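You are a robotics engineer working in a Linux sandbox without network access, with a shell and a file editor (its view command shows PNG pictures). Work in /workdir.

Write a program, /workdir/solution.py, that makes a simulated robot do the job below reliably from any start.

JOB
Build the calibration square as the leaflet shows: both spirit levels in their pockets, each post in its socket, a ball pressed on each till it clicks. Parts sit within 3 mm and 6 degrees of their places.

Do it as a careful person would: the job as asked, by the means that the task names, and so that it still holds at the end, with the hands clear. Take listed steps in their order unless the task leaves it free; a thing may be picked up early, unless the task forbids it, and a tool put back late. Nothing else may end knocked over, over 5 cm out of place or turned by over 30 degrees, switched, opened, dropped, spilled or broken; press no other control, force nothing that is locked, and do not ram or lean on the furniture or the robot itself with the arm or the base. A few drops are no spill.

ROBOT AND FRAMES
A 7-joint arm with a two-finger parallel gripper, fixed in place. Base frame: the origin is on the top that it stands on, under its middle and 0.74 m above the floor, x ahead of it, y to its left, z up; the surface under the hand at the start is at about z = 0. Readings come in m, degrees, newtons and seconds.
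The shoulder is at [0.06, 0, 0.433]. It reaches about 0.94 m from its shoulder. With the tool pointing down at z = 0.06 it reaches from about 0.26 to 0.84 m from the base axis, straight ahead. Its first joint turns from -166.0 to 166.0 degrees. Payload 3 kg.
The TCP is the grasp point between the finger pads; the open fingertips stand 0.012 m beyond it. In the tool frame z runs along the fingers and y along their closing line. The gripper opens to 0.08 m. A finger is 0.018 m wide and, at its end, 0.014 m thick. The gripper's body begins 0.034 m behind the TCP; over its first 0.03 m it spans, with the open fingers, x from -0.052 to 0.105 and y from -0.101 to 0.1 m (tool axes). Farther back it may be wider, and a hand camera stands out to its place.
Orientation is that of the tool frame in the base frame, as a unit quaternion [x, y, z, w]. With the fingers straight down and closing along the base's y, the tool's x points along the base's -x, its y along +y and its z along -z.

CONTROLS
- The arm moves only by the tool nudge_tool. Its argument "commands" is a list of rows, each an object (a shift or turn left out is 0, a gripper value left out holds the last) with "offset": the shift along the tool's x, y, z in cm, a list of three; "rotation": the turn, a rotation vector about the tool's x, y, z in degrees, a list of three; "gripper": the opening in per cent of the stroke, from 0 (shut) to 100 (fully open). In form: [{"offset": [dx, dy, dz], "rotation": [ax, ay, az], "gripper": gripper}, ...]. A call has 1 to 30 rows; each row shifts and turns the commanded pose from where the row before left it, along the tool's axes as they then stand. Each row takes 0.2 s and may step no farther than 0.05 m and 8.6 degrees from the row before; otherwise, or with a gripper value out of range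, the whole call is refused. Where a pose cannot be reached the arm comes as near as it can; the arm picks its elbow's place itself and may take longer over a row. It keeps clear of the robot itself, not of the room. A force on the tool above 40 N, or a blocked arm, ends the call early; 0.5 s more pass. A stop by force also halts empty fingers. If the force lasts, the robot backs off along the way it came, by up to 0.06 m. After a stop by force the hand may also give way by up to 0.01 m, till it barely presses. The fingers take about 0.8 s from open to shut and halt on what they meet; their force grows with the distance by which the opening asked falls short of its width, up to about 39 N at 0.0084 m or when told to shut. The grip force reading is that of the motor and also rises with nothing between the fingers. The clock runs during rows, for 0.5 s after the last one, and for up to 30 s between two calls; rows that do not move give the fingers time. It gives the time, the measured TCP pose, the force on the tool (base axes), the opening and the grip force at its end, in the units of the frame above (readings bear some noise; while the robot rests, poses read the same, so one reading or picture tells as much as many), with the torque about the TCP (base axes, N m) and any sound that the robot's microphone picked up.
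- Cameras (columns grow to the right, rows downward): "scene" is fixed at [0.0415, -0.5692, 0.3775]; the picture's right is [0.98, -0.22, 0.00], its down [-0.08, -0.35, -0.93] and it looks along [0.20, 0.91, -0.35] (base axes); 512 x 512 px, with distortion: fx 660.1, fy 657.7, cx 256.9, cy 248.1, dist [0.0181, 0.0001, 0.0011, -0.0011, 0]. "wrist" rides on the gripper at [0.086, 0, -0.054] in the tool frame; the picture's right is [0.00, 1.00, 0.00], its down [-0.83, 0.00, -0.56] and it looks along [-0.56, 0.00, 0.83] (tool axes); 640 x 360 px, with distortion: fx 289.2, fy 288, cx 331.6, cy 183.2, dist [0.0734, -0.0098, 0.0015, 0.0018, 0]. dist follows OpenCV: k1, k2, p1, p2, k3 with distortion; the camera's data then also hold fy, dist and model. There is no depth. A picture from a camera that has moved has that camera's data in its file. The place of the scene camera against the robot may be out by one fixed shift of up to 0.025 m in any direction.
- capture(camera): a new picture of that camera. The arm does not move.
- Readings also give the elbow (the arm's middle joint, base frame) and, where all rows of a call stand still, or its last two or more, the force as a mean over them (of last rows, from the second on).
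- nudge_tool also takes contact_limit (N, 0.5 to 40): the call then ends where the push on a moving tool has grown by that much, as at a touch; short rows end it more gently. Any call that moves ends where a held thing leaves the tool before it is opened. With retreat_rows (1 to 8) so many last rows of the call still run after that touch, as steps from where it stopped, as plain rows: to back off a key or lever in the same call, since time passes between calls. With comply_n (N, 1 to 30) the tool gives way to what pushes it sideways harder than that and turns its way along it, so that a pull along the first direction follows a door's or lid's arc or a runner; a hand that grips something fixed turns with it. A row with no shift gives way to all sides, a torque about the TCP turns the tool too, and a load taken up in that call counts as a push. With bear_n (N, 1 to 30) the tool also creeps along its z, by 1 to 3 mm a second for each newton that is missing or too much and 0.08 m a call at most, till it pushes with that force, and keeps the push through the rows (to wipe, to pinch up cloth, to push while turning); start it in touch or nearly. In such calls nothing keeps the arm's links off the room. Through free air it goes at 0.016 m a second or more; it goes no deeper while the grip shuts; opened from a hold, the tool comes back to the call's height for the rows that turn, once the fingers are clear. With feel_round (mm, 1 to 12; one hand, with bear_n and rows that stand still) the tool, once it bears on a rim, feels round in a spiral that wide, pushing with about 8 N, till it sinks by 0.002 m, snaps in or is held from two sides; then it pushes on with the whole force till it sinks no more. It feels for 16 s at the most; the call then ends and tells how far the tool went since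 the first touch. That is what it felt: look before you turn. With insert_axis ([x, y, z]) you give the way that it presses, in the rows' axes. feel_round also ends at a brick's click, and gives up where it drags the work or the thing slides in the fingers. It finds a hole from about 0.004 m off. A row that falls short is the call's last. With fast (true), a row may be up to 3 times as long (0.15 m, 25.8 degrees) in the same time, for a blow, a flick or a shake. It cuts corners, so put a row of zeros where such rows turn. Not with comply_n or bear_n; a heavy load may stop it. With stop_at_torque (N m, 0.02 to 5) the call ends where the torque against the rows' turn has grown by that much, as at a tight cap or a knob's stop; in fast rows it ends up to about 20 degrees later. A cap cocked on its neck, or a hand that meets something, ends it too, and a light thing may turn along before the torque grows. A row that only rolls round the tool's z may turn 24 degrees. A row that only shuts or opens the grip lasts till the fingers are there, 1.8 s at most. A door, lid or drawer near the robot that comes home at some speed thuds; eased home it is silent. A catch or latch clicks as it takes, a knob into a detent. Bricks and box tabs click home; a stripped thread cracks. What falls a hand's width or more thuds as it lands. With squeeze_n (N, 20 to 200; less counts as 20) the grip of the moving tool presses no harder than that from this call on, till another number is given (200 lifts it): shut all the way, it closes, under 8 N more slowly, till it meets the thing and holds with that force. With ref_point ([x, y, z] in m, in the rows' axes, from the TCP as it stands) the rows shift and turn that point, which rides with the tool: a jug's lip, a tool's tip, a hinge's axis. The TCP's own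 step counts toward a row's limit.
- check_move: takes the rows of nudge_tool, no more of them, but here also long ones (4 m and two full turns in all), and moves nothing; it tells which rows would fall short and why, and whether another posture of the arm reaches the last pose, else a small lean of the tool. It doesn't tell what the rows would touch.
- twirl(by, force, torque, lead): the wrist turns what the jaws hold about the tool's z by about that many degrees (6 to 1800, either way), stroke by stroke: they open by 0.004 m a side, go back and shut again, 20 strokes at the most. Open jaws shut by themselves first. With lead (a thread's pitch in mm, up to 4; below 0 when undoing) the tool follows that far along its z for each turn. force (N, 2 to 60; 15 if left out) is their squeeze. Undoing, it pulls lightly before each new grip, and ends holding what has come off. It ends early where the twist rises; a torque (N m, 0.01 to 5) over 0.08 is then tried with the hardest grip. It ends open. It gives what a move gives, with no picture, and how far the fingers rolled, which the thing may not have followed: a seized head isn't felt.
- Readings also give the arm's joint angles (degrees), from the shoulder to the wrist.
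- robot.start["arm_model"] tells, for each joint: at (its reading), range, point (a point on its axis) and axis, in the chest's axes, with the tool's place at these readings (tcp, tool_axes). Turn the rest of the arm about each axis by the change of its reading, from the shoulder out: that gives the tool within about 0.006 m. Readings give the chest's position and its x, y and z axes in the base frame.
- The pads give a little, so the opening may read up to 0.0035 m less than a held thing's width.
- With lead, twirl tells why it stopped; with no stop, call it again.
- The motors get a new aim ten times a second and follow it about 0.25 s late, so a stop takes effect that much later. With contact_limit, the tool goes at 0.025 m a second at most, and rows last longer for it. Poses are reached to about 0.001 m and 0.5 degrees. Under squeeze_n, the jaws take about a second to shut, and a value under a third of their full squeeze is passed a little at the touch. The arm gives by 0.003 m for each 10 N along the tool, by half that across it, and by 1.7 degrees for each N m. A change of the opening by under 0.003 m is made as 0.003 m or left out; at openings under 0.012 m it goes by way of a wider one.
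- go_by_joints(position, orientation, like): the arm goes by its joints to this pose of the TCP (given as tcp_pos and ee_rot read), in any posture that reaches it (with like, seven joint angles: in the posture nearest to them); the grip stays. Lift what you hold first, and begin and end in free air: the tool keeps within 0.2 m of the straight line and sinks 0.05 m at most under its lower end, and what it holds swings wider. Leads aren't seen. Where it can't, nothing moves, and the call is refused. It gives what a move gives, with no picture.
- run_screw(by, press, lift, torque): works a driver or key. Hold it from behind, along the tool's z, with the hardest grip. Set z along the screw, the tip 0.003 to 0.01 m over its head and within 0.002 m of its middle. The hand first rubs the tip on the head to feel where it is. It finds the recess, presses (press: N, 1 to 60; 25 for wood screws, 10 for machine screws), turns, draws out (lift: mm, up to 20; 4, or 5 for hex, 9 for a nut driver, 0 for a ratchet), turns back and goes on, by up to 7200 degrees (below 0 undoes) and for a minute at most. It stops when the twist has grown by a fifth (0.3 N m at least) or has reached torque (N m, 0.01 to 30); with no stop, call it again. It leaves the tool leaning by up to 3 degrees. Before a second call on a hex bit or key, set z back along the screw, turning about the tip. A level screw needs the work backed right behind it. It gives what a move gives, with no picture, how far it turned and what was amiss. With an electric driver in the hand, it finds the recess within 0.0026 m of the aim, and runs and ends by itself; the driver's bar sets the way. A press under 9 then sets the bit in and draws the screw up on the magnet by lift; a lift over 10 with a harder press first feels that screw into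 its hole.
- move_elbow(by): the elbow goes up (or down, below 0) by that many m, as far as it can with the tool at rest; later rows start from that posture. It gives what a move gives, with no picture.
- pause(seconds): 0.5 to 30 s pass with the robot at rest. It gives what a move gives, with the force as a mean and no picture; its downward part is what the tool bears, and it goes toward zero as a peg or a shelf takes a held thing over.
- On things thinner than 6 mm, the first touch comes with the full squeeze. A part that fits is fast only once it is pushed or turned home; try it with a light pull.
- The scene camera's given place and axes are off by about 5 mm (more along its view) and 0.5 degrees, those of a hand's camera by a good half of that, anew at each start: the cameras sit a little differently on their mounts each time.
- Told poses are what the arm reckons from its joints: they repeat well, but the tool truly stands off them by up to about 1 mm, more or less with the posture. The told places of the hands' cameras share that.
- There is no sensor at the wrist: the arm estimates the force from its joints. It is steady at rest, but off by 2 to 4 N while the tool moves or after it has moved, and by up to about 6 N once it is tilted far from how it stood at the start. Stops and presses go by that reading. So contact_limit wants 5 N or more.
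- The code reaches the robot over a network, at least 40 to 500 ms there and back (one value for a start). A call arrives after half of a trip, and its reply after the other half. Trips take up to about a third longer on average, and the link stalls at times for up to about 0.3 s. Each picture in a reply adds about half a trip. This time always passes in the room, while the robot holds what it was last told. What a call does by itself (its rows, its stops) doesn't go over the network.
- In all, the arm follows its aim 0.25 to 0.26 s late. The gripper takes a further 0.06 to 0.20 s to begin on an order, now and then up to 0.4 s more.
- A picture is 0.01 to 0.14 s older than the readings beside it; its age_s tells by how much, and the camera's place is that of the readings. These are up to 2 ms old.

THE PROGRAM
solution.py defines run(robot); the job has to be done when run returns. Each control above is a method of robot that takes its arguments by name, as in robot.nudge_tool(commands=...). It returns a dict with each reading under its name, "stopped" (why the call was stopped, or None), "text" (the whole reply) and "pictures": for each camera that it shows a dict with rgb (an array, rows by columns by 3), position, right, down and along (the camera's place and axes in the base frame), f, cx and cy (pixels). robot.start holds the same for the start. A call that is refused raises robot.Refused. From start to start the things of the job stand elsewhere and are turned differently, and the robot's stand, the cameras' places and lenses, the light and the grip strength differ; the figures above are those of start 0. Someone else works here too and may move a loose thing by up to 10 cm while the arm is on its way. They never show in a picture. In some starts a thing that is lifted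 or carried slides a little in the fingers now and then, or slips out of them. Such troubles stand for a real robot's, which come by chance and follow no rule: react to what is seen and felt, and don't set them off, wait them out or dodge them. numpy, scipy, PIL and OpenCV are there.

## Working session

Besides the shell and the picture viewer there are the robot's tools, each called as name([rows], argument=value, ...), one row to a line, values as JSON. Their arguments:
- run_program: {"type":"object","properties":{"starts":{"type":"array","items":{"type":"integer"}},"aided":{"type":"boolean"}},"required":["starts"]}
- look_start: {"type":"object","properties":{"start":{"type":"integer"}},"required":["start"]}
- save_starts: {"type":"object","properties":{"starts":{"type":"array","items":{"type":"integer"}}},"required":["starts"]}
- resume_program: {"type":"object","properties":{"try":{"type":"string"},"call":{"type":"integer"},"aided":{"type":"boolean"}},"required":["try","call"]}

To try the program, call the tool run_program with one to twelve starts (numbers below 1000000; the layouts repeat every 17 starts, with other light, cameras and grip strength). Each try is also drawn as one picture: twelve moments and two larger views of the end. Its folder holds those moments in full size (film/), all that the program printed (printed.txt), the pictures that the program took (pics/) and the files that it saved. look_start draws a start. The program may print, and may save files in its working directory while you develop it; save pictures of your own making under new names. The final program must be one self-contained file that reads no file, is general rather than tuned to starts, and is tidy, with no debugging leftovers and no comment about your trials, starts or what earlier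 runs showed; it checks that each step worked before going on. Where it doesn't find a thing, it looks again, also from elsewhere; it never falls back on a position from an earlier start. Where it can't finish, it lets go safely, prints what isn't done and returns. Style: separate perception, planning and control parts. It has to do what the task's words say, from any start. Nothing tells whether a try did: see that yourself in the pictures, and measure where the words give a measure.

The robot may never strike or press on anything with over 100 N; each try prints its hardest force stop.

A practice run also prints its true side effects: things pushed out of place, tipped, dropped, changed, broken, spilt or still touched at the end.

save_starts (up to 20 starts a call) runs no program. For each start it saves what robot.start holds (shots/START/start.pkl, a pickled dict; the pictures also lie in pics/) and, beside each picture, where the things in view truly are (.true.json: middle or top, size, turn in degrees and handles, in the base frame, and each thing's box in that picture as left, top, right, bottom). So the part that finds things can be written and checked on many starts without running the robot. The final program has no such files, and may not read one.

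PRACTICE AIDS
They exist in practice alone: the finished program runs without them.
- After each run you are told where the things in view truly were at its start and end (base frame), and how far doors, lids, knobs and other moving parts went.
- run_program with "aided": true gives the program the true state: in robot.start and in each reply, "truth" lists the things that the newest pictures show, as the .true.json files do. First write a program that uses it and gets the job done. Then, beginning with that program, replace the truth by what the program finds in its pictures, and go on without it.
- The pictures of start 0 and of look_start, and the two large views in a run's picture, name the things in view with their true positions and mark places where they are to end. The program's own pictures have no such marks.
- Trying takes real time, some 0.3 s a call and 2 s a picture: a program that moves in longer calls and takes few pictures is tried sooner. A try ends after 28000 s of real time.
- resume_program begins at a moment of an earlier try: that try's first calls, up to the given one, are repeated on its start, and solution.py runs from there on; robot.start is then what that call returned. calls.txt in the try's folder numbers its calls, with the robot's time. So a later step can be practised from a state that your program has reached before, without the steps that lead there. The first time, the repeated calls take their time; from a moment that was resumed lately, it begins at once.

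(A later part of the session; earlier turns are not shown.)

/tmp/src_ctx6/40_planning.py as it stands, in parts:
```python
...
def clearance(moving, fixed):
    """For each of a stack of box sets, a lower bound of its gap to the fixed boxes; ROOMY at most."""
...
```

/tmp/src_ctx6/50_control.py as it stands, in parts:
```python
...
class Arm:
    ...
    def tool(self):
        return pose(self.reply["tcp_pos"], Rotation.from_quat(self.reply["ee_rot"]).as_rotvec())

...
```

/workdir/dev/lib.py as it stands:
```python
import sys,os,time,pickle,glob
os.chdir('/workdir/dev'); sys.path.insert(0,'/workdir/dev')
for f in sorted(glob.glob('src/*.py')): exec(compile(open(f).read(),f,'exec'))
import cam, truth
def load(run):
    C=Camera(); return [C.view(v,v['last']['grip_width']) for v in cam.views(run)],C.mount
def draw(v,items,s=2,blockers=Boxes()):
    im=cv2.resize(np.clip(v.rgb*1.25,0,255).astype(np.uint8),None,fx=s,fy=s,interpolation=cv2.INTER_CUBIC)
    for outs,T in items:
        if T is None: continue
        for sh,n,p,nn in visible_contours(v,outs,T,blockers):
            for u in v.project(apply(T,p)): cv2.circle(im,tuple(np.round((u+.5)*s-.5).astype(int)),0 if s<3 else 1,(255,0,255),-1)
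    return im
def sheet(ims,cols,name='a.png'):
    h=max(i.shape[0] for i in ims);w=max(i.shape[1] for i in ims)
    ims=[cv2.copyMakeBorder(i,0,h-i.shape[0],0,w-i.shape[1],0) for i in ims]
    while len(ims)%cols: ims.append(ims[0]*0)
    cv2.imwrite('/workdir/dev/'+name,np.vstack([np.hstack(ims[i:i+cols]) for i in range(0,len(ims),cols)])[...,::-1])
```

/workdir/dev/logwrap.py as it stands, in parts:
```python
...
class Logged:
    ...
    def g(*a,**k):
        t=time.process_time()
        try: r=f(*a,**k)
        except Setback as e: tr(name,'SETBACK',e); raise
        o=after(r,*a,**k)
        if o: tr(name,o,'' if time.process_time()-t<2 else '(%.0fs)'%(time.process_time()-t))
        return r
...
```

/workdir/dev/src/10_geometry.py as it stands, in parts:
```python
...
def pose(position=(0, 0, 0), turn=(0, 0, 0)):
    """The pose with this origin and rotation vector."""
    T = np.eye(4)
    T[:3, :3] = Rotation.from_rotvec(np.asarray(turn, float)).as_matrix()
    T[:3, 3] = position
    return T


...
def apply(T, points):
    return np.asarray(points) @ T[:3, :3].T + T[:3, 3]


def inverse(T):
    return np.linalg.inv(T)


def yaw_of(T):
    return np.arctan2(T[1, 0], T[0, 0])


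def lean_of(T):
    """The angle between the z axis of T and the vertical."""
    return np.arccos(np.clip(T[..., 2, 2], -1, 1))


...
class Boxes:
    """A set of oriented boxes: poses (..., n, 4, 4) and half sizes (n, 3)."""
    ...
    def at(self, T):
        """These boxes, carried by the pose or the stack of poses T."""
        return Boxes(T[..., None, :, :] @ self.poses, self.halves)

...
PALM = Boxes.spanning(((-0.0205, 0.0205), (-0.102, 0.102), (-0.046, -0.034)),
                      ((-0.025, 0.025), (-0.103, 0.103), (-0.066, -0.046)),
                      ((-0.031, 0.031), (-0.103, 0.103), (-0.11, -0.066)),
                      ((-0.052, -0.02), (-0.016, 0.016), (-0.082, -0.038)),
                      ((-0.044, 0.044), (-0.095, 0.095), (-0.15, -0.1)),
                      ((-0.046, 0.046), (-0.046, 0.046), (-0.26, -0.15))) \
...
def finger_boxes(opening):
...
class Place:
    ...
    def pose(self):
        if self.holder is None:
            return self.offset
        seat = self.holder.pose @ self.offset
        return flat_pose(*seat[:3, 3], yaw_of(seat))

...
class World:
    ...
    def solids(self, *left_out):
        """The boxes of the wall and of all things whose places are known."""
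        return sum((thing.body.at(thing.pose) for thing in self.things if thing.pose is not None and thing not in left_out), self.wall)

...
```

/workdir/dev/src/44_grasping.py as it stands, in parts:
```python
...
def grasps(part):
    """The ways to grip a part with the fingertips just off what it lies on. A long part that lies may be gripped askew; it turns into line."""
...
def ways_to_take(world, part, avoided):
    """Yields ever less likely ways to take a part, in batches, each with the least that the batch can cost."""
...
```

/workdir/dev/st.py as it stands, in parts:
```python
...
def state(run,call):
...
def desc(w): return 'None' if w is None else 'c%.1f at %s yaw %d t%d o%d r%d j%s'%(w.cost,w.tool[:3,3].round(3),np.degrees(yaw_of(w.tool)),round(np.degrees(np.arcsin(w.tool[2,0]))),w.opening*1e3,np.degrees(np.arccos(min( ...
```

View /workdir/runs/021_start42/film.png

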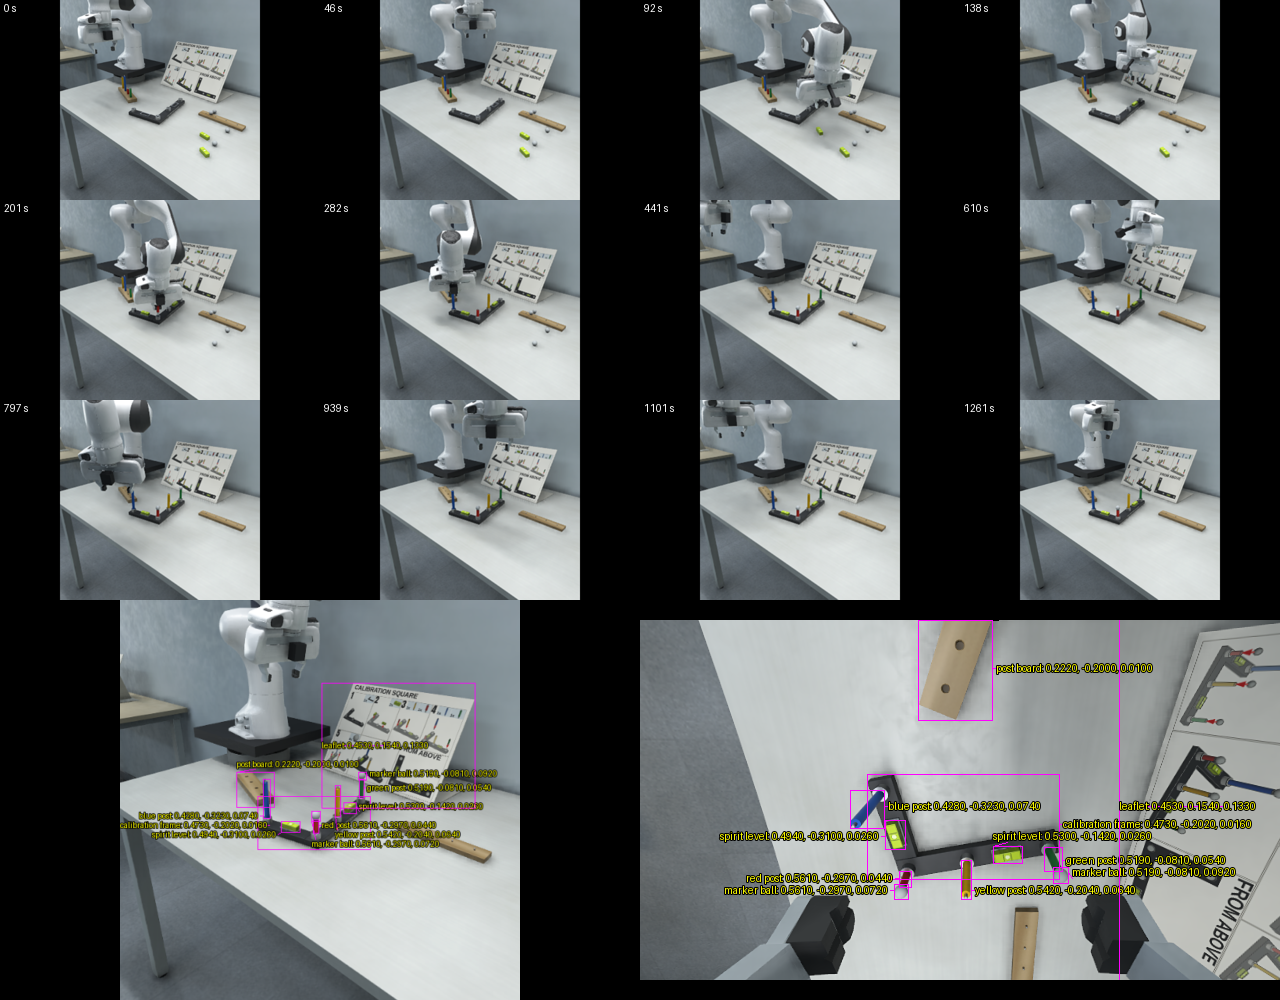

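```bash
cd /workdir/dev; cat > d6.py <<'EOF'
from st import *
from collections import Counter
for call in (186,268):
    W,d=state('021_start44',call); p=min((b for b in W.balls if b.pose is not None),key=lambda b:np.linalg.norm(b.pose[:2,3]-(.487,.126))); print(call,p.pose[:3,3],np.degrees(lean_of(p.pose)),apply(inverse(W.frame.pose),p.pose[:3,3]))
    ways=sum(ways_to_take(W,p,[]),[]); print(len(ways),[desc(w)[:60] for w in sorted(ways,key=lambda w:w.cost)[:3]])
    G=list(grasps(p)); tools=np.array([g.tool for g in G]); S=W.solids(p)
    f=np.array([clearance(finger_boxes(g.opening).at(g.tool[None]),S)[0] for g in G]); parts=np.array([clearance(Boxes(PALM.poses[k:k+1],PALM.halves[k:k+1]).at(tools),S) for k in range(len(PALM.halves))])
    ok=f>.0005; print('fingers ok',ok.sum(),'of',len(G))
    for k in np.flatnonzero(ok)[np.argsort(-parts.min(0)[ok])[:4]]: print('  yaw %d tilt %d'%(np.degrees(yaw_of(tools[k])),np.degrees(np.arcsin(tools[k][2,0]))),(parts[:,k]*1e3).round(1),'finger %.1f'%(f[k]*1e3))
EOF
OMP_NUM_THREADS=1 timeout 550 python d6.py
```

```text
186 [0.4871 0.1259 0.0105] 0.0 [ 0.0999 -0.0343  0.0106]
0 []
fingers ok 215 of 2016
  yaw 0 tilt 47 [30.  30.  30.  25.9 30.  30.  10.6 30. ] finger 9.3
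  yaw 0 tilt 47 [30.  30.  30.  25.9 30.  30.  10.6 30. ] finger 9.2
  yaw 15 tilt 47 [17.1 22.3 30.  27.2 30.  30.   9.8 29.1] finger 2.3
  yaw 15 tilt 47 [17.1 22.3 30.  27.2 30.  30.   9.8 29.1] finger 2.9
268 [0.4871 0.1259 0.0105] 0.0 [ 0.0999 -0.0343  0.0106]
0 []
fingers ok 215 of 2016
  yaw 180 tilt -29 [30.  30.  30.   9.2 30.  30.  30.  30. ] finger 9.0
  yaw 180 tilt -29 [30.  30.  30.   9.2 30.  30.  30.  30. ] finger 9.0
  yaw -165 tilt -29 [15.4 10.6 10.6  7.1 29.6 30.  30.  30. ] finger 2.0
  yaw -165 tilt -29 [15.4 10.6 10.6  7.1 29.6 30.  30.  30. ] finger 2.6
```

```bash
cd /workdir/dev; wc -l src/*.py; cat src/00* src/10_geometry.py 2>/dev/null | head -150
```

```text
   412 src/10_geometry.py
   234 src/20_views.py
   127 src/30_finding.py
   319 src/32_parts.py
   130 src/34_tracking.py
   140 src/40_planning.py
    77 src/42_looking.py
   252 src/44_grasping.py
   109 src/50_control.py
   178 src/52_hand.py
   137 src/60_job.py
  2115 total
"""Builds the calibration square: two spirit levels, four posts, four marker balls.

The file has five parts: geometry (the robot and the parts as they are made), perception,
planning, control, and the job that ties them together. Lengths are in metres, poses are
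4 x 4 matrices in the base frame, and angles are in radians unless a name says otherwise.
"""
from collections import namedtuple
from contextlib import contextmanager
from copy import copy
from dataclasses import dataclass, replace
from itertools import combinations, product, zip_longest

import cv2
import numpy as np
from scipy.ndimage import zoom
from scipy.spatial.transform import Rotation

# =============================================================================================
# Geometry
# =============================================================================================

EX, EY, UP = np.eye(3)


def unit(v):
    return v / np.maximum(np.linalg.norm(v, axis=-1, keepdims=True), 1e-12)


def pose(position=(0, 0, 0), turn=(0, 0, 0)):
    """The pose with this origin and rotation vector."""
    T = np.eye(4)
    T[:3, :3] = Rotation.from_rotvec(np.asarray(turn, float)).as_matrix()
    T[:3, 3] = position
    return T


def flat_pose(x, y, z, yaw):
    return pose((x, y, z), yaw * UP)


def shifted(T, shift):
    """The pose(s) T moved along the base's axes."""
    T = T.copy()
    T[..., :3, 3] += shift
    return T


def displaced(T, change):
    """T shifted by change[:3] and turned about its own origin by change[3:], in outer axes."""
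    moved = pose(T[:3, 3] + change[:3], change[3:6])
    moved[:3, :3] = moved[:3, :3] @ T[:3, :3]
    return moved


def apply(T, points):
    return np.asarray(points) @ T[:3, :3].T + T[:3, 3]


def inverse(T):
    return np.linalg.inv(T)


def yaw_of(T):
    return np.arctan2(T[1, 0], T[0, 0])


def lean_of(T):
    """The angle between the z axis of T and the vertical."""
    return np.arccos(np.clip(T[..., 2, 2], -1, 1))


def turn_between(A, B):
    """The rotation vector from pose A to pose B, in the axes of A."""
    return Rotation.from_matrix(A[:3, :3].T @ B[:3, :3]).as_rotvec()


def gap_between(A, B):
    return float(np.linalg.norm(A[:3, 3] - B[:3, 3]))


def pose_along(position, axis):
    """A pose whose z axis is `axis` and whose y axis is level."""
    axis = unit(np.asarray(axis, float))
    return pose(position, np.arctan2(axis[1], axis[0]) * UP) @ pose(turn=np.arccos(np.clip(axis[2], -1, 1)) * EY)


def tool_pose(position, yaw, tilt=0.0):
    """Fingers down, the camera on the side `yaw`; a positive tilt raises the camera over the TCP."""
    return pose(position, yaw * UP) @ pose(turn=np.pi * EX) @ pose(turn=tilt * EY)


class Boxes:
    """A set of oriented boxes: poses (..., n, 4, 4) and half sizes (n, 3)."""

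    def __init__(self, poses=(), halves=()):
        self.poses = np.asarray(poses, float) if len(poses) else np.zeros((0, 4, 4))
        self.halves = np.asarray(halves, float).reshape(-1, 3)

    @classmethod
    def spanning(cls, *spans):
        """Boxes from their ((x0, x1), (y0, y1), (z0, z1)) extents."""
        spans = np.sort(np.asarray(spans, float), axis=2)
        return cls([pose(span.mean(1)) for span in spans], np.diff(spans, axis=2) / 2)

    def __add__(self, other):
        return Boxes(np.concatenate([self.poses, other.poses], axis=-3), np.vstack([self.halves, other.halves]))

    def at(self, T):
        """These boxes, carried by the pose or the stack of poses T."""
        return Boxes(T[..., None, :, :] @ self.poses, self.halves)

    def grown(self, margin):
        return Boxes(self.poses, self.halves + margin)

    def corners(self):
        signs = np.array(list(product((-1, 1), repeat=3)))
        return np.array([apply(T, signs * half) for T, half in zip(self.poses, self.halves)])

    def distance(self, points):
        """From each point to the nearest box."""
        nearest = np.full(len(points), np.inf)
        for T, half in zip(self.poses, self.halves):
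            outside = np.abs((points - T[:3, 3]) @ T[:3, :3]) - half
            nearest = np.minimum(nearest, np.linalg.norm(np.maximum(outside, 0), axis=1))
        return nearest

    def hide(self, eye, points):
        """Whether a box stands between the eye and each point."""
        hidden = np.zeros(len(points), bool)
        for T, half in zip(self.poses, self.halves):
            start = (eye - T[:3, 3]) @ T[:3, :3]
            way = (points - eye) @ T[:3, :3] + 1e-12
            low, high = (-half - start) / way, (half - start) / way
            enter, leave = np.minimum(low, high).max(1), np.maximum(low, high).min(1)
            hidden |= (enter < leave) & (enter < 1) & (leave > 0)
        return hidden


# ----- The robot -----

SHOULDER = np.array([0.06, 0.0, 0.433])
JOINT_RANGE = np.radians([[-164, 164], [-99, 99], [-164, 164], [6, 174], [-164, 164], [-33, 179], [-209, 119]])
JOINT_SIGN = np.array([1, 1, 1, -1, 1, -1, 1])
JOINT_ZERO = np.radians([0, 0, 0, 0, 0, 180, 45])
LINKS = [(0, 0, 0), (0, 0, -90), (0, 0.316, 90), (0.0825, 0, 90), (-0.0825, 0.384, -90), (0, 0, 90), (0.088, 0, 90)]
WRIST_TO_TCP = 0.207
STROKE = 0.08
FINGERTIP = 0.012
CAMERA_IN_TOOL = pose((0.086, 0, -0.054), np.radians(-34.2) * EY) @ pose(turn=np.pi / 2 * UP)
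```

```bash
cd /workdir/dev; cat src/40_planning.py src/44_grasping.py
```

```text
# =============================================================================================
# Planning
# =============================================================================================

ROOMY = 0.03
JOINT_MARGIN = np.radians([4, 4, 4, 1.5, 4, 3, 8])
STRAIGHT_ELBOW = np.radians(27)


def elbow_up_posture(tools):
    """The joints that bring the tool near each pose with the arm in one upright plane."""
    wrist = tools[:, :3, 3] - WRIST_TO_TCP * tools[:, :3, 2] - SHOULDER
    heading = np.arctan2(wrist[:, 1], wrist[:, 0])
    lean = np.arctan2(tools[:, 0, 2] * np.cos(heading) + tools[:, 1, 2] * np.sin(heading), -tools[:, 2, 2])
    out = np.hypot(wrist[:, 0], wrist[:, 1]) - LINKS[6][0] * np.cos(lean)
    rise = wrist[:, 2] - LINKS[6][0] * np.sin(lean)
    crank, upper, fore = LINKS[3][0], LINKS[2][1], LINKS[4][1]
    a, b = np.hypot(upper, crank), np.hypot(fore, crank)
    span = np.clip(np.hypot(out, rise), 0.2, a + b - 0.004)
    joints = np.zeros((len(tools), 7))
    joints[:, 0] = heading
    joints[:, 1] = np.arctan2(out, rise) - np.arccos((a * a + span ** 2 - b * b) / (2 * a * span)) - np.arctan2(crank, upper)
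    joints[:, 3] = np.pi - np.arccos((a * a + b * b - span ** 2) / (2 * a * b)) + STRAIGHT_ELBOW
    joints[:, 5] = np.pi - joints[:, 1] - joints[:, 3] - lean
    rest = np.swapaxes(link_frames(joints)[:, -1, :3, :3], 1, 2) @ tools[:, :3, :3]
    roll, middle = np.arctan2(rest[:, 1, 0] - rest[:, 0, 1], rest[:, 0, 0] + rest[:, 1, 1]), JOINT_RANGE[6].mean()
    joints[:, 6] = (roll - middle + np.pi) % (2 * np.pi) - np.pi + middle
    return joints


def solve_joints(tools, near=None):
    """Joints for a stack of tool poses, and which of the poses they reach."""
    joints = elbow_up_posture(tools) if near is None else np.array(np.broadcast_to(near, (len(tools), 7)))
    low, high = JOINT_RANGE[:, 0] + JOINT_MARGIN, JOINT_RANGE[:, 1] - JOINT_MARGIN
    low[3] = STRAIGHT_ELBOW + np.radians(9)
    open_ = np.arange(len(tools))
    for _ in range(30):
        if not len(open_):
            break
        joints[open_] = np.clip(joints[open_], low, high)
        frames, goals = link_frames(joints[open_]), tools[open_]
        turn = Rotation.from_matrix(goals[:, :3, :3] @ np.swapaxes(frames[:, -1, :3, :3], 1, 2)).as_rotvec()
        error = np.hstack([goals[:, :3, 3] - frames[:, -1, :3, 3], 0.3 * turn])
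        off = np.linalg.norm(error, axis=1) > 3e-4
        open_, frames, error = open_[off], frames[off], error[off]
        axes = frames[:, :7, :3, 2] * JOINT_SIGN[:, None]
        effect = np.concatenate([np.cross(axes, frames[:, -1:, :3, 3] - frames[:, :7, :3, 3]), 0.3 * axes], axis=2)
        step = (effect @ np.linalg.solve(np.swapaxes(effect, 1, 2) @ effect + 5e-5 * np.eye(6), error[..., None]))[..., 0]
        joints[open_] += step * np.minimum(1, 0.3 / (np.abs(step).max(1, keepdims=True) + 1e-9))
    reached = np.ones(len(tools), bool)
    reached[open_] = False
    return joints, reached


def posture_cost(joints):
    """Grows as the arm stretches, twists out of its plane or nears a joint's end."""
    room = np.minimum(joints - JOINT_RANGE[:, 0], JOINT_RANGE[:, 1] - joints)
    cramped = np.maximum(0, 1 - room / np.radians([20, 15, 20, 8, 20, 15, 25])) ** 2
    stretched = np.maximum(0, 1 - (joints[..., 3] - STRAIGHT_ELBOW) / np.radians(35)) ** 2
    return 1.5 * cramped.sum(-1) + 3 * stretched + 0.6 * (joints[..., 2] ** 2 + joints[..., 4] ** 2)


def clearance(moving, fixed):
    """For each of a stack of box sets, a lower bound of its gap to the fixed boxes; ROOMY at most."""
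    gaps = np.full(len(moving.poses), ROOMY)
    centres, radii = moving.poses[..., :3, 3], np.linalg.norm(moving.halves, axis=1)
    for T, half in zip(fixed.poses, fixed.halves):
        outside = np.maximum(np.abs((centres - T[:3, 3]) @ T[:3, :3]) - half, 0)
        stack, box = np.nonzero((np.linalg.norm(outside, axis=-1) - radii < gaps[:, None]) & (gaps[:, None] > 0))
        if not len(stack):
            continue
        own = np.swapaxes(moving.poses[stack, box, :3, :3], 1, 2)
        other = np.broadcast_to(T[:3, :3].T, own.shape)
        apart = centres[stack, box] - T[:3, 3]
        axes = np.concatenate([own, other, unit(np.cross(own[:, :, None], other[:, None]).reshape(-1, 9, 3))], axis=1)
        gap = (np.abs(axes @ apart[..., None]) - np.abs(axes @ np.swapaxes(own, 1, 2)) @ moving.halves[box, :, None]
               - np.abs(axes @ T[:3, :3]) @ half[:, None])
        np.minimum.at(gaps, stack, gap.max((1, 2)))
    return gaps


def lowest(boxes):
    """The height of the lowest corner of a box set, or of each in a stack."""
    return (boxes.poses[..., 2, 3] - (np.abs(boxes.poses[..., 2, :3]) * boxes.halves).sum(-1)).min(-1)


def arm_clearance(joints, obstacles):
    frames = link_frames(joints)
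    links = [boxes.at(frames[:, k]) for k, boxes in FOREARM.items()]
    arm = links[0] + links[1] + links[2]
    return np.minimum.reduce([clearance(arm, obstacles), lowest(arm), clearance(links[2], STAND) + 0.01])


def body_clearance(joints, hand, obstacles):
    """The gap that arm and hand keep to the obstacles, the table and the robot's stand in each posture."""
    hand = hand.at(link_frames(joints)[:, -1])
    return np.minimum.reduce([clearance(hand, obstacles + STAND), lowest(hand), arm_clearance(joints, obstacles)])


def joint_line(start, end):
    """Closely spaced postures from one to another."""
    count = int(np.abs(end - start) @ [0.8, 0.8, 0.5, 0.6, 0.3, 0.3, 0.12] / 0.012) + 2
    return np.linspace(start, end, count)


def raised_posture(joints, height):
    """A posture with the tool at least this high, drawn toward mid reach where it has to be."""
    tool = link_frames(joints)[-1]
    rise = np.array([0, 0, max(0.0, height - tool[2, 3])])
    out = (tool[:3, 3] - SHOULDER) * (1, 1, 0)
    inward = 0.52 * unit(out) - out
    options, reached = solve_joints(np.array([shifted(tool, rise + share * inward) for share in (0, 0.15, 0.35, 0.6, 1)]), joints)
    return options[reached.argmax()] if reached.any() else joints


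def plan_route(start, goal, hand, obstacles, margin):
    """Postures to pass, each on a straight line in the joints from the last, or None. Low routes come first."""
    ends = body_clearance(np.array([start, goal]), hand, obstacles)
    end_points = link_frames(np.array([start, goal]))[:, -1, :3, 3]

    def is_free(route):
        postures = np.vstack([joint_line(a, b) for a, b in zip([start] + route, route)])
        travel = np.linalg.norm(link_frames(postures)[:, -1, None, :3, 3] - end_points, axis=2)
        needed = np.minimum((ends - 0.002 + 0.12 * travel).min(1), margin)
        return (body_clearance(postures, hand, obstacles) >= needed).all()

    if is_free([goal]):
        return [goal]
    for height in (0.12, 0.16, 0.2, 0.25, 0.3, 0.36, 0.43, 0.5):
        leave, arrive = raised_posture(start, height), raised_posture(goal, height)
        middle = link_frames((leave + arrive) / 2)[-1]
        between = np.array([shifted(middle, (SHOULDER + radius * unit((middle[:3, 3] - SHOULDER) * (1, 1, 0)) - middle[:3, 3]) * (1, 1, 0))
                            for radius in (0.4, 0.55)])
        detours, reached = solve_joints(between, (leave + arrive) / 2)
        for route in [[arrive], [leave], [leave, arrive]] + [[leave, detour, arrive] for detour in detours[reached]]:
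            if is_free(route + [goal]):
                return route + [goal]
    return None


# ----- How to take a part and put it down -----

TILTS = np.radians([0, 8, -8, 15, -15, 20, -20, 25, -25, 30, -30, 36, 42, 47])
STEEPEST_PUT = np.radians(68)
SKEWS = {"level": np.radians([0, -14, 14, -26, 26]), "post": np.radians([0, -15, 15, -30, 30, -45, 45])}
TIP_ROOMS = {"level": (0.002, 0.0052, 0.0085), "post": (0.002,), "ball": (0.002,)}
JAW_ROOM, TIGHT_JAW_ROOM = 0.004, 0.002
ENTRY_ROOM = 0.008
HOVER = 0.11
LEVEL_DROP, HIGHEST_DROP = 0.0025, 0.012
BATCHES = (0, 0.5, 1.2, 2.5, 4, 99)

# A tool pose at which the fingers shut on a part or let it go, the part's pose between them, and how far they open.
Grasp = namedtuple("Grasp", "tool seat opening doubt")


@dataclass
class Approach:
    """The tool's way to a grasp: from its hover, down along `rise`, and last straight down by `lift`."""
    cost: float
    tool: np.ndarray
    opening: float
    hold: Hold
    lift: float
    rise: np.ndarray
    joints: np.ndarray
    place: Place = None

    def stop(self, share):
        """The tool's pose on that way: 0 is just clear of the grasp, 1 is the hover."""
        return shifted(self.tool, self.lift * UP + share * self.rise)


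def fingertip_depth(tilt):
    """How far the fingers reach below the TCP."""
    return FINGERTIP * np.cos(tilt) + 0.009 * abs(np.sin(tilt))


def grip_lines(part):
    """Where a part can be gripped: a point, the heading of the closing line, and how much less sure that is than the best."""
    T, all_round = part.pose, np.radians(np.arange(0, 180, 15))
    headings = np.arctan2(T[1, :3], T[0, :3])

    def sidelong(point, heading, doubt):
        return [(point + aside * flat_pose(0, 0, 0, heading)[:3, 1], heading, doubt + 2.5 * bool(aside)) for aside in (0, -0.0045, 0.0045)]

    if part.kind == "ball":
        return sum((sidelong(T[:3, 3], headings[2] + turn, 2 * abs(np.cos(turn) * np.sin(lean_of(T)))) for turn in all_round), [])
    if part.kind == "level":
        lines = [(apply(T, x * EX), headings[k], (x / 0.013) ** 2) for k in (1, 2) if abs(T[2, k]) < 0.45 for x in (0, -0.007, 0.007, -0.013, 0.013)]
        return lines + (sidelong(T[:3, 3], headings[0], 1.0) if abs(T[2, 0]) < 0.45 else [])
    length = POST_LENGTH[part.colour]
    near_top = [(length - 0.014, 0.0), (length - 0.006, 0.3), (length, 1.0)]
    if abs(T[2, 2]) > 0.99:
        return [(apply(T, z * UP), heading, doubt) for heading in all_round for z, doubt in near_top]
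    lines = [(apply(T, z * UP), headings[2] + np.pi / 2, doubt) for z, doubt in near_top + [(z, 1.0) for z in np.arange(0, length - 0.02, 0.012)]]
    return lines + (sidelong(apply(T, (length + PIN - SPIGOT) / 2 * UP), headings[2], 3.0) if abs(T[2, 2]) < 0.1 else [])


def grasps(part):
    """The ways to grip a part with the fingertips just off what it lies on. A long part that lies may be gripped askew; it turns into line."""
    floor = part.bottom_at(part.pose)
    lying = part.kind != "ball" and floor < BALL_BOARD_TOP / 2 and abs(part.pose[2, 0 if part.kind == "level" else 2]) < 0.1
    options = product(grip_lines(part), (-1, 1), TILTS, SKEWS[part.kind] if lying else [0], TIP_ROOMS[part.kind])
    for (point, heading, doubt), side, tilt, skew, keep in options:
        tool = tool_pose(point, heading + skew + side * np.pi / 2, tilt)
        above = max(0.0, floor + keep + fingertip_depth(tilt) - point[2])
        tool = shifted(tool, above * UP - min(above, 0.006) * tool[:3, 2] * (1, 1, 0))
        seat = pose(point, skew * UP) @ shifted(part.pose, -point)
        width = Hold(part, inverse(tool) @ seat).width / np.cos(skew) + 0.022 * abs(np.tan(skew))
        if width + 2 * JAW_ROOM < STROKE:
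            yield Grasp(tool, seat, width + 2 * JAW_ROOM, doubt + 6 * abs(skew) + 3 * (keep > 0.006))
            if not skew:
                yield Grasp(tool, seat, width + 2 * TIGHT_JAW_ROOM, doubt + 1.5 + 3 * (keep > 0.006))


def slant_cost(tools):
    """Grows as the fingers leave the vertical, the more so with the camera low or with one finger low."""
    ahead, aside = np.arcsin(np.clip(tools[..., 2, 0], -1, 1)), np.arcsin(np.clip(tools[..., 2, 1], -1, 1))
    return (ahead / np.radians(np.where(ahead > 0, 34, 25))) ** 2 + (aside / np.radians(15)) ** 2


def crowding(boxes, paths, solids, least, enough):
    """A cost for each path of poses that grows as the boxes on it near a solid; without end under `least`."""
    moving = boxes.at(paths.reshape(-1, 4, 4))
    gaps = np.array([lowest(moving) * enough / 0.002] + [clearance(moving, solid) for solid in solids])
    gaps = gaps.reshape(len(gaps), *paths.shape[:2]).min(2)
    too_near = (gaps < least).any(0) | (lowest(moving).reshape(paths.shape[:2]).min(1) < least)
    return np.where(too_near, np.inf, (np.maximum(0, 1 - gaps / enough) ** 2).sum(0))


def rate_paths(world, part, tools, seats, shifts, opening):
    """The cost of carrying each tool pose, and the part at its seat there, through its shifts; and the joints at the last."""
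    solids = [STAND, world.wall] + [thing.body.at(thing.pose) for thing in world.things if thing.pose is not None and thing is not part]
    paths, carried = (shifted(np.repeat(poses[:, None], shifts.shape[1], 1), shifts) for poses in (tools, seats))
    marks = np.unique([0, shifts.shape[1] * 2 // 3, shifts.shape[1] - 1])
    joints, reached = (values.reshape(len(tools), len(marks), -1) for values in solve_joints(paths[:, marks].reshape(-1, 4, 4)))
    smooth = np.abs(np.diff(joints, axis=1)).max((1, 2), initial=0) < 0.7
    costs = np.where(reached.all((1, 2)) & smooth, posture_cost(joints).max(1), np.inf)
    checks = [lambda k: 2.0 * crowding(PALM, paths[k], solids, 0.003, 0.025),
              lambda k: 1.5 * crowding(finger_boxes(opening), paths[k], solids, 0.0005, 0.008),
              lambda k: np.where(arm_clearance(joints[k].reshape(-1, 7), world.solids(part)).reshape(k.sum(), -1).min(1) < 0.012, np.inf, 0)]
    if shifts.shape[1] > 3:
        checks.append(lambda k: crowding(part.body, carried[k, 3:], solids, 0.0, 0.008))
    for check in checks:
        free = np.isfinite(costs)
        if free.any():
            costs[free] += check(free)
    return costs, joints[:, -1]


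def approaches(world, part, options, lift, avoided):
    """The free ways to these grasps, the cheapest first: back along the fingers, straight up, or up toward mid reach."""
    tools, seats, openings, doubts = map(np.array, zip(*options))
    costs = doubts + slant_cost(tools)
    costs += occluders(world, part).hide(apply(seats[0], part.body.poses[0, :3, 3]), (tools @ CAMERA_IN_TOOL)[:, :3, 3] + 0.03 * UP)
    for failed, blame in avoided:
        unlike = np.linalg.norm((tools - failed)[:, :3] * (1, 1, 1, 12), axis=(1, 2))
        costs += np.where(unlike < 0.2, blame, min(blame, 2.0) * (unlike < 0.5))
    chances = 0 if part.kind == "ball" and lean_of(seats[0]) > np.radians(45) else Hold.chances
    out = (tools[:, :3, 3] - SHOULDER) * (1, 1, 0)
    rises = (-tools[:, :3, 2], np.tile(UP, (len(tools), 1)), unit(UP + 0.6 * unit(0.5 * unit(out) - out)))
    shares, ways = np.array([0, 0, 0, 0.15, 0.3, 0.5, 0.75, 1])[:, None], []
    for opening in np.unique(openings.round(3)):
        k = np.flatnonzero(openings.round(3) == opening)
        k = k[np.isfinite(rate_paths(world, part, tools[k], seats[k], np.zeros((len(k), 1, 3)), opening)[0])]
        for extra, rise in zip((0.0, 0.2, 0.4), rises) if len(k) else ():
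            shifts = np.array([0, 0.5, 1, 1, 1, 1, 1, 1])[:, None] * lift * UP + shares * HOVER * rise[k, None]
            path_costs, joints = rate_paths(world, part, tools[k], seats[k], shifts, opening)
            ways += [Approach(costs[i] + cost + extra, tools[i], opening, Hold(part, inverse(tools[i]) @ seats[i], chances), lift, HOVER * rise[i], posture)
                     for i, cost, posture in zip(k, path_costs, joints) if np.isfinite(costs[i] + cost)]
    return sorted(ways, key=lambda way: way.cost)


def ways_to_take(world, part, avoided):
    """Yields ever less likely ways to take a part, in batches, each with the least that the batch can cost."""
    options = list(grasps(part))
    if options:
        tools, seats, _, doubts = map(np.array, zip(*options))
        least, gaps = doubts + slant_cost(tools), clearance(part.body.at(np.array([part.pose, *seats])), STAND + world.solids(part))
        least[(clearance(PALM.at(tools), part.body.at(part.pose)) < 0.004) | (gaps[1:] < min(gaps[0], 0.002) - 0.0005)] = np.inf
        in_hole = part.kind == "post" and lean_of(part.pose) < np.radians(20)
        lift = ENTRY_ROOM + (SPIGOT if in_hole else PIN if part.pose[2, 3] > BAR_TOP + 0.006 else 0)
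        for low, high in zip(BATCHES, BATCHES[1:]):
            batch = [grasp for grasp, cost in zip(options, least) if low <= cost < high]
            yield approaches(world, part, batch, lift, avoided) if batch else []


def righting_costs(world, part, seats):
    """For each pose of a toppled part, how hard it is to grip it at the slants from which it can be set upright."""
    costs, shifts = [], np.tile(np.outer((0, HOVER / 2, HOVER), UP), (len(seats), 1, 1))
    tops = [apply(seat, POST_LENGTH.get(part.colour, 0) * UP) * (1, 1, 0) + 1.5 * FINGERTIP * UP for seat in seats]
    for turn, tilt in ((np.pi, TILTS.max()), (0, TILTS.min())):
        tools = np.array([tool_pose(top, np.arctan2(seat[1, 2], seat[0, 2]) + turn, tilt) for top, seat in zip(tops, seats)])
        costs.append(np.minimum(rate_paths(world, part, tools, np.array(seats), shifts, STROKE / 2)[0], 6.0))
    return np.mean(costs, axis=0)


def way_to_put(world, hold, place, avoided, limit=np.inf):
    """The cheapest way to bring a held part into a place, if there is one that costs less than `limit`."""
    pocket = hold.part.kind == "level" and place.holder is not None
    seat = shifted(place.pose, pocket * LEVEL_DROP * UP)
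    seats = [displaced(seat, np.append(np.zeros(3), yaw * UP)) for yaw in np.radians(np.arange(0, 360, 180 if pocket else 15))]
    tool = seat @ inverse(hold.offset)
    if (place.parts and hold.chances <= 0) or -tool[2, 2] < np.cos(STEEPEST_PUT) or slant_cost(tool) >= limit:
        return None
    doubts = righting_costs(world, hold.part, seats) if lean_of(seat) > np.radians(45) else np.zeros(len(seats))
    options = [Grasp(seat @ inverse(hold.offset), seat, hold.width + 2 * TIGHT_JAW_ROOM + 0.003, doubt) for seat, doubt in zip(seats, doubts)]
    ways = approaches(world, hold.part, options, ENTRY_ROOM + place.depth, avoided)
    return replace(ways[0], place=place) if ways and ways[0].cost < limit else None


def free_spots(world, count=3):
    """Roomy places among the things on the table, at a good reach."""
    known = np.array([thing.middle[:2] for thing in world.things if thing.pose is not None] + [(0, 0)], np.float32)
    points = ground_grid(world.frame.pose[:3, 3], 0.5, 0.02, 0.0).reshape(-1, 3)
    points = points[[cv2.pointPolygonTest(cv2.convexHull(known), tuple(point[:2]), False) > 0 for point in points]]
    merit = (np.minimum(world.solids().distance(points), 0.09) + 0.5 * np.minimum(world.tall_solids().distance(points + 0.1 * UP), 0.2)
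             - 0.2 * np.abs(np.linalg.norm((points - SHOULDER)[:, :2], axis=1) - 0.55))
    spots = []
    while len(points) and len(spots) < count:
        spots.append(points[merit.argmax()])
        apart = np.linalg.norm(points - spots[-1], axis=1) > 0.08
        points, merit = points[apart], merit[apart]
    return spots


def settling(part, T):
    """The lean at which a part comes to rest when it is let go on the table in the pose T, and how far it turns on the way."""
    lean = lean_of(T)
    if part.kind == "level":
        return np.round(lean / (np.pi / 2)) * np.pi / 2, np.arccos(min(1.0, np.abs(T[2, 1:3]).max()))
    rest = np.pi / 2 if part.kind == "post" else 0.0 if lean < np.radians(20) else max(lean, np.radians(80))
    return rest, abs(rest - lean)


def stopovers(world, hold, spots):
    """Places where a held part can be set down to be gripped anew, each with the cost of what is then left to do."""
    part, options = hold.part, []
    if part.kind == "post" and world.post_board.pose is not None:
        holes = [Place("a hole of the board", [], world.post_board, pose((x, 0, POST_BOARD_TOP)), SPIGOT) for x in BOARD_STATIONS]
        options += [(0.0, hole) for hole in holes if world.solids(world.post_board, part).distance(hole.pose[None, :3, 3])[0] > 0.01]
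    for tilt in TILTS:
        T = tool_pose((0, 0, 0), 0, tilt) @ hold.offset
        drop = max(0.0, fingertip_depth(tilt) + part.bottom_at(T) + 0.001)
        T = shifted(T, (0.001 + drop - part.bottom_at(T)) * UP - T[:3, 3] * (1, 1, 0))
        rest, topple = settling(part, T)
        if drop < HIGHEST_DROP and (part.kind == "ball" or topple < np.radians(25)):
            left_to_do = 20 * rest + 10 * topple + (drop / 0.004) ** 2
            options += [(left_to_do, Place("a free spot on the table", [], None, shifted(T, spot), 0.0)) for spot in spots]
    return sorted(options, key=lambda option: option[0])


def way_to_stopover(world, hold, spots, avoided, limit=np.inf):
    """The cheapest way to set a held part down, if there is one that costs less than `limit`."""
    best = None
    for left_to_do, place in stopovers(world, hold, spots):
        way = way_to_put(world, hold, place, avoided, limit - left_to_do)
        if way is not None:
            best = replace(way, cost=way.cost + left_to_do)
            limit = best.cost
    return best


def plan_pick(world, place, avoided):
    """The way to take a part that brings it to the place at the least cost; to a stopover if none leads there."""
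    loose = [part for part in place.parts if part.pose is not None and part.place is None]
    best, least, distinct = None, np.inf, {}

    def weigh(ways, onward):
        nonlocal best, least
        for way in ways:
            put = onward(way.hold, least - way.cost) if way.cost < least else None
            if put is not None:
                best, least = way, way.cost + put.cost

    for bound, batches in zip(BATCHES[1:], zip_longest(*(ways_to_take(world, part, avoided) for part in loose), fillvalue=[])):
        fresh = {}
        for way in sorted(sum(batches, []), key=lambda way: way.cost):
            key = tuple(np.round(np.append(way.hold.offset[:3, 3] / 0.001, way.hold.offset[:3, 2] / 0.04)))
            if key not in distinct or way.cost < distinct[key].cost:
                distinct[key] = fresh[key] = way
        weigh(fresh.values(), lambda hold, limit: way_to_put(world, hold, place, avoided, limit))
        if least < bound + 1:
            break
    if best is None:
        spots = free_spots(world)
        hopeful = sorted(distinct.values(), key=lambda way: way.cost + min((left for left, _ in stopovers(world, way.hold, spots)), default=np.inf))
        weigh(hopeful, lambda hold, limit: way_to_stopover(world, hold, spots, avoided, limit - 1))
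    return best
```

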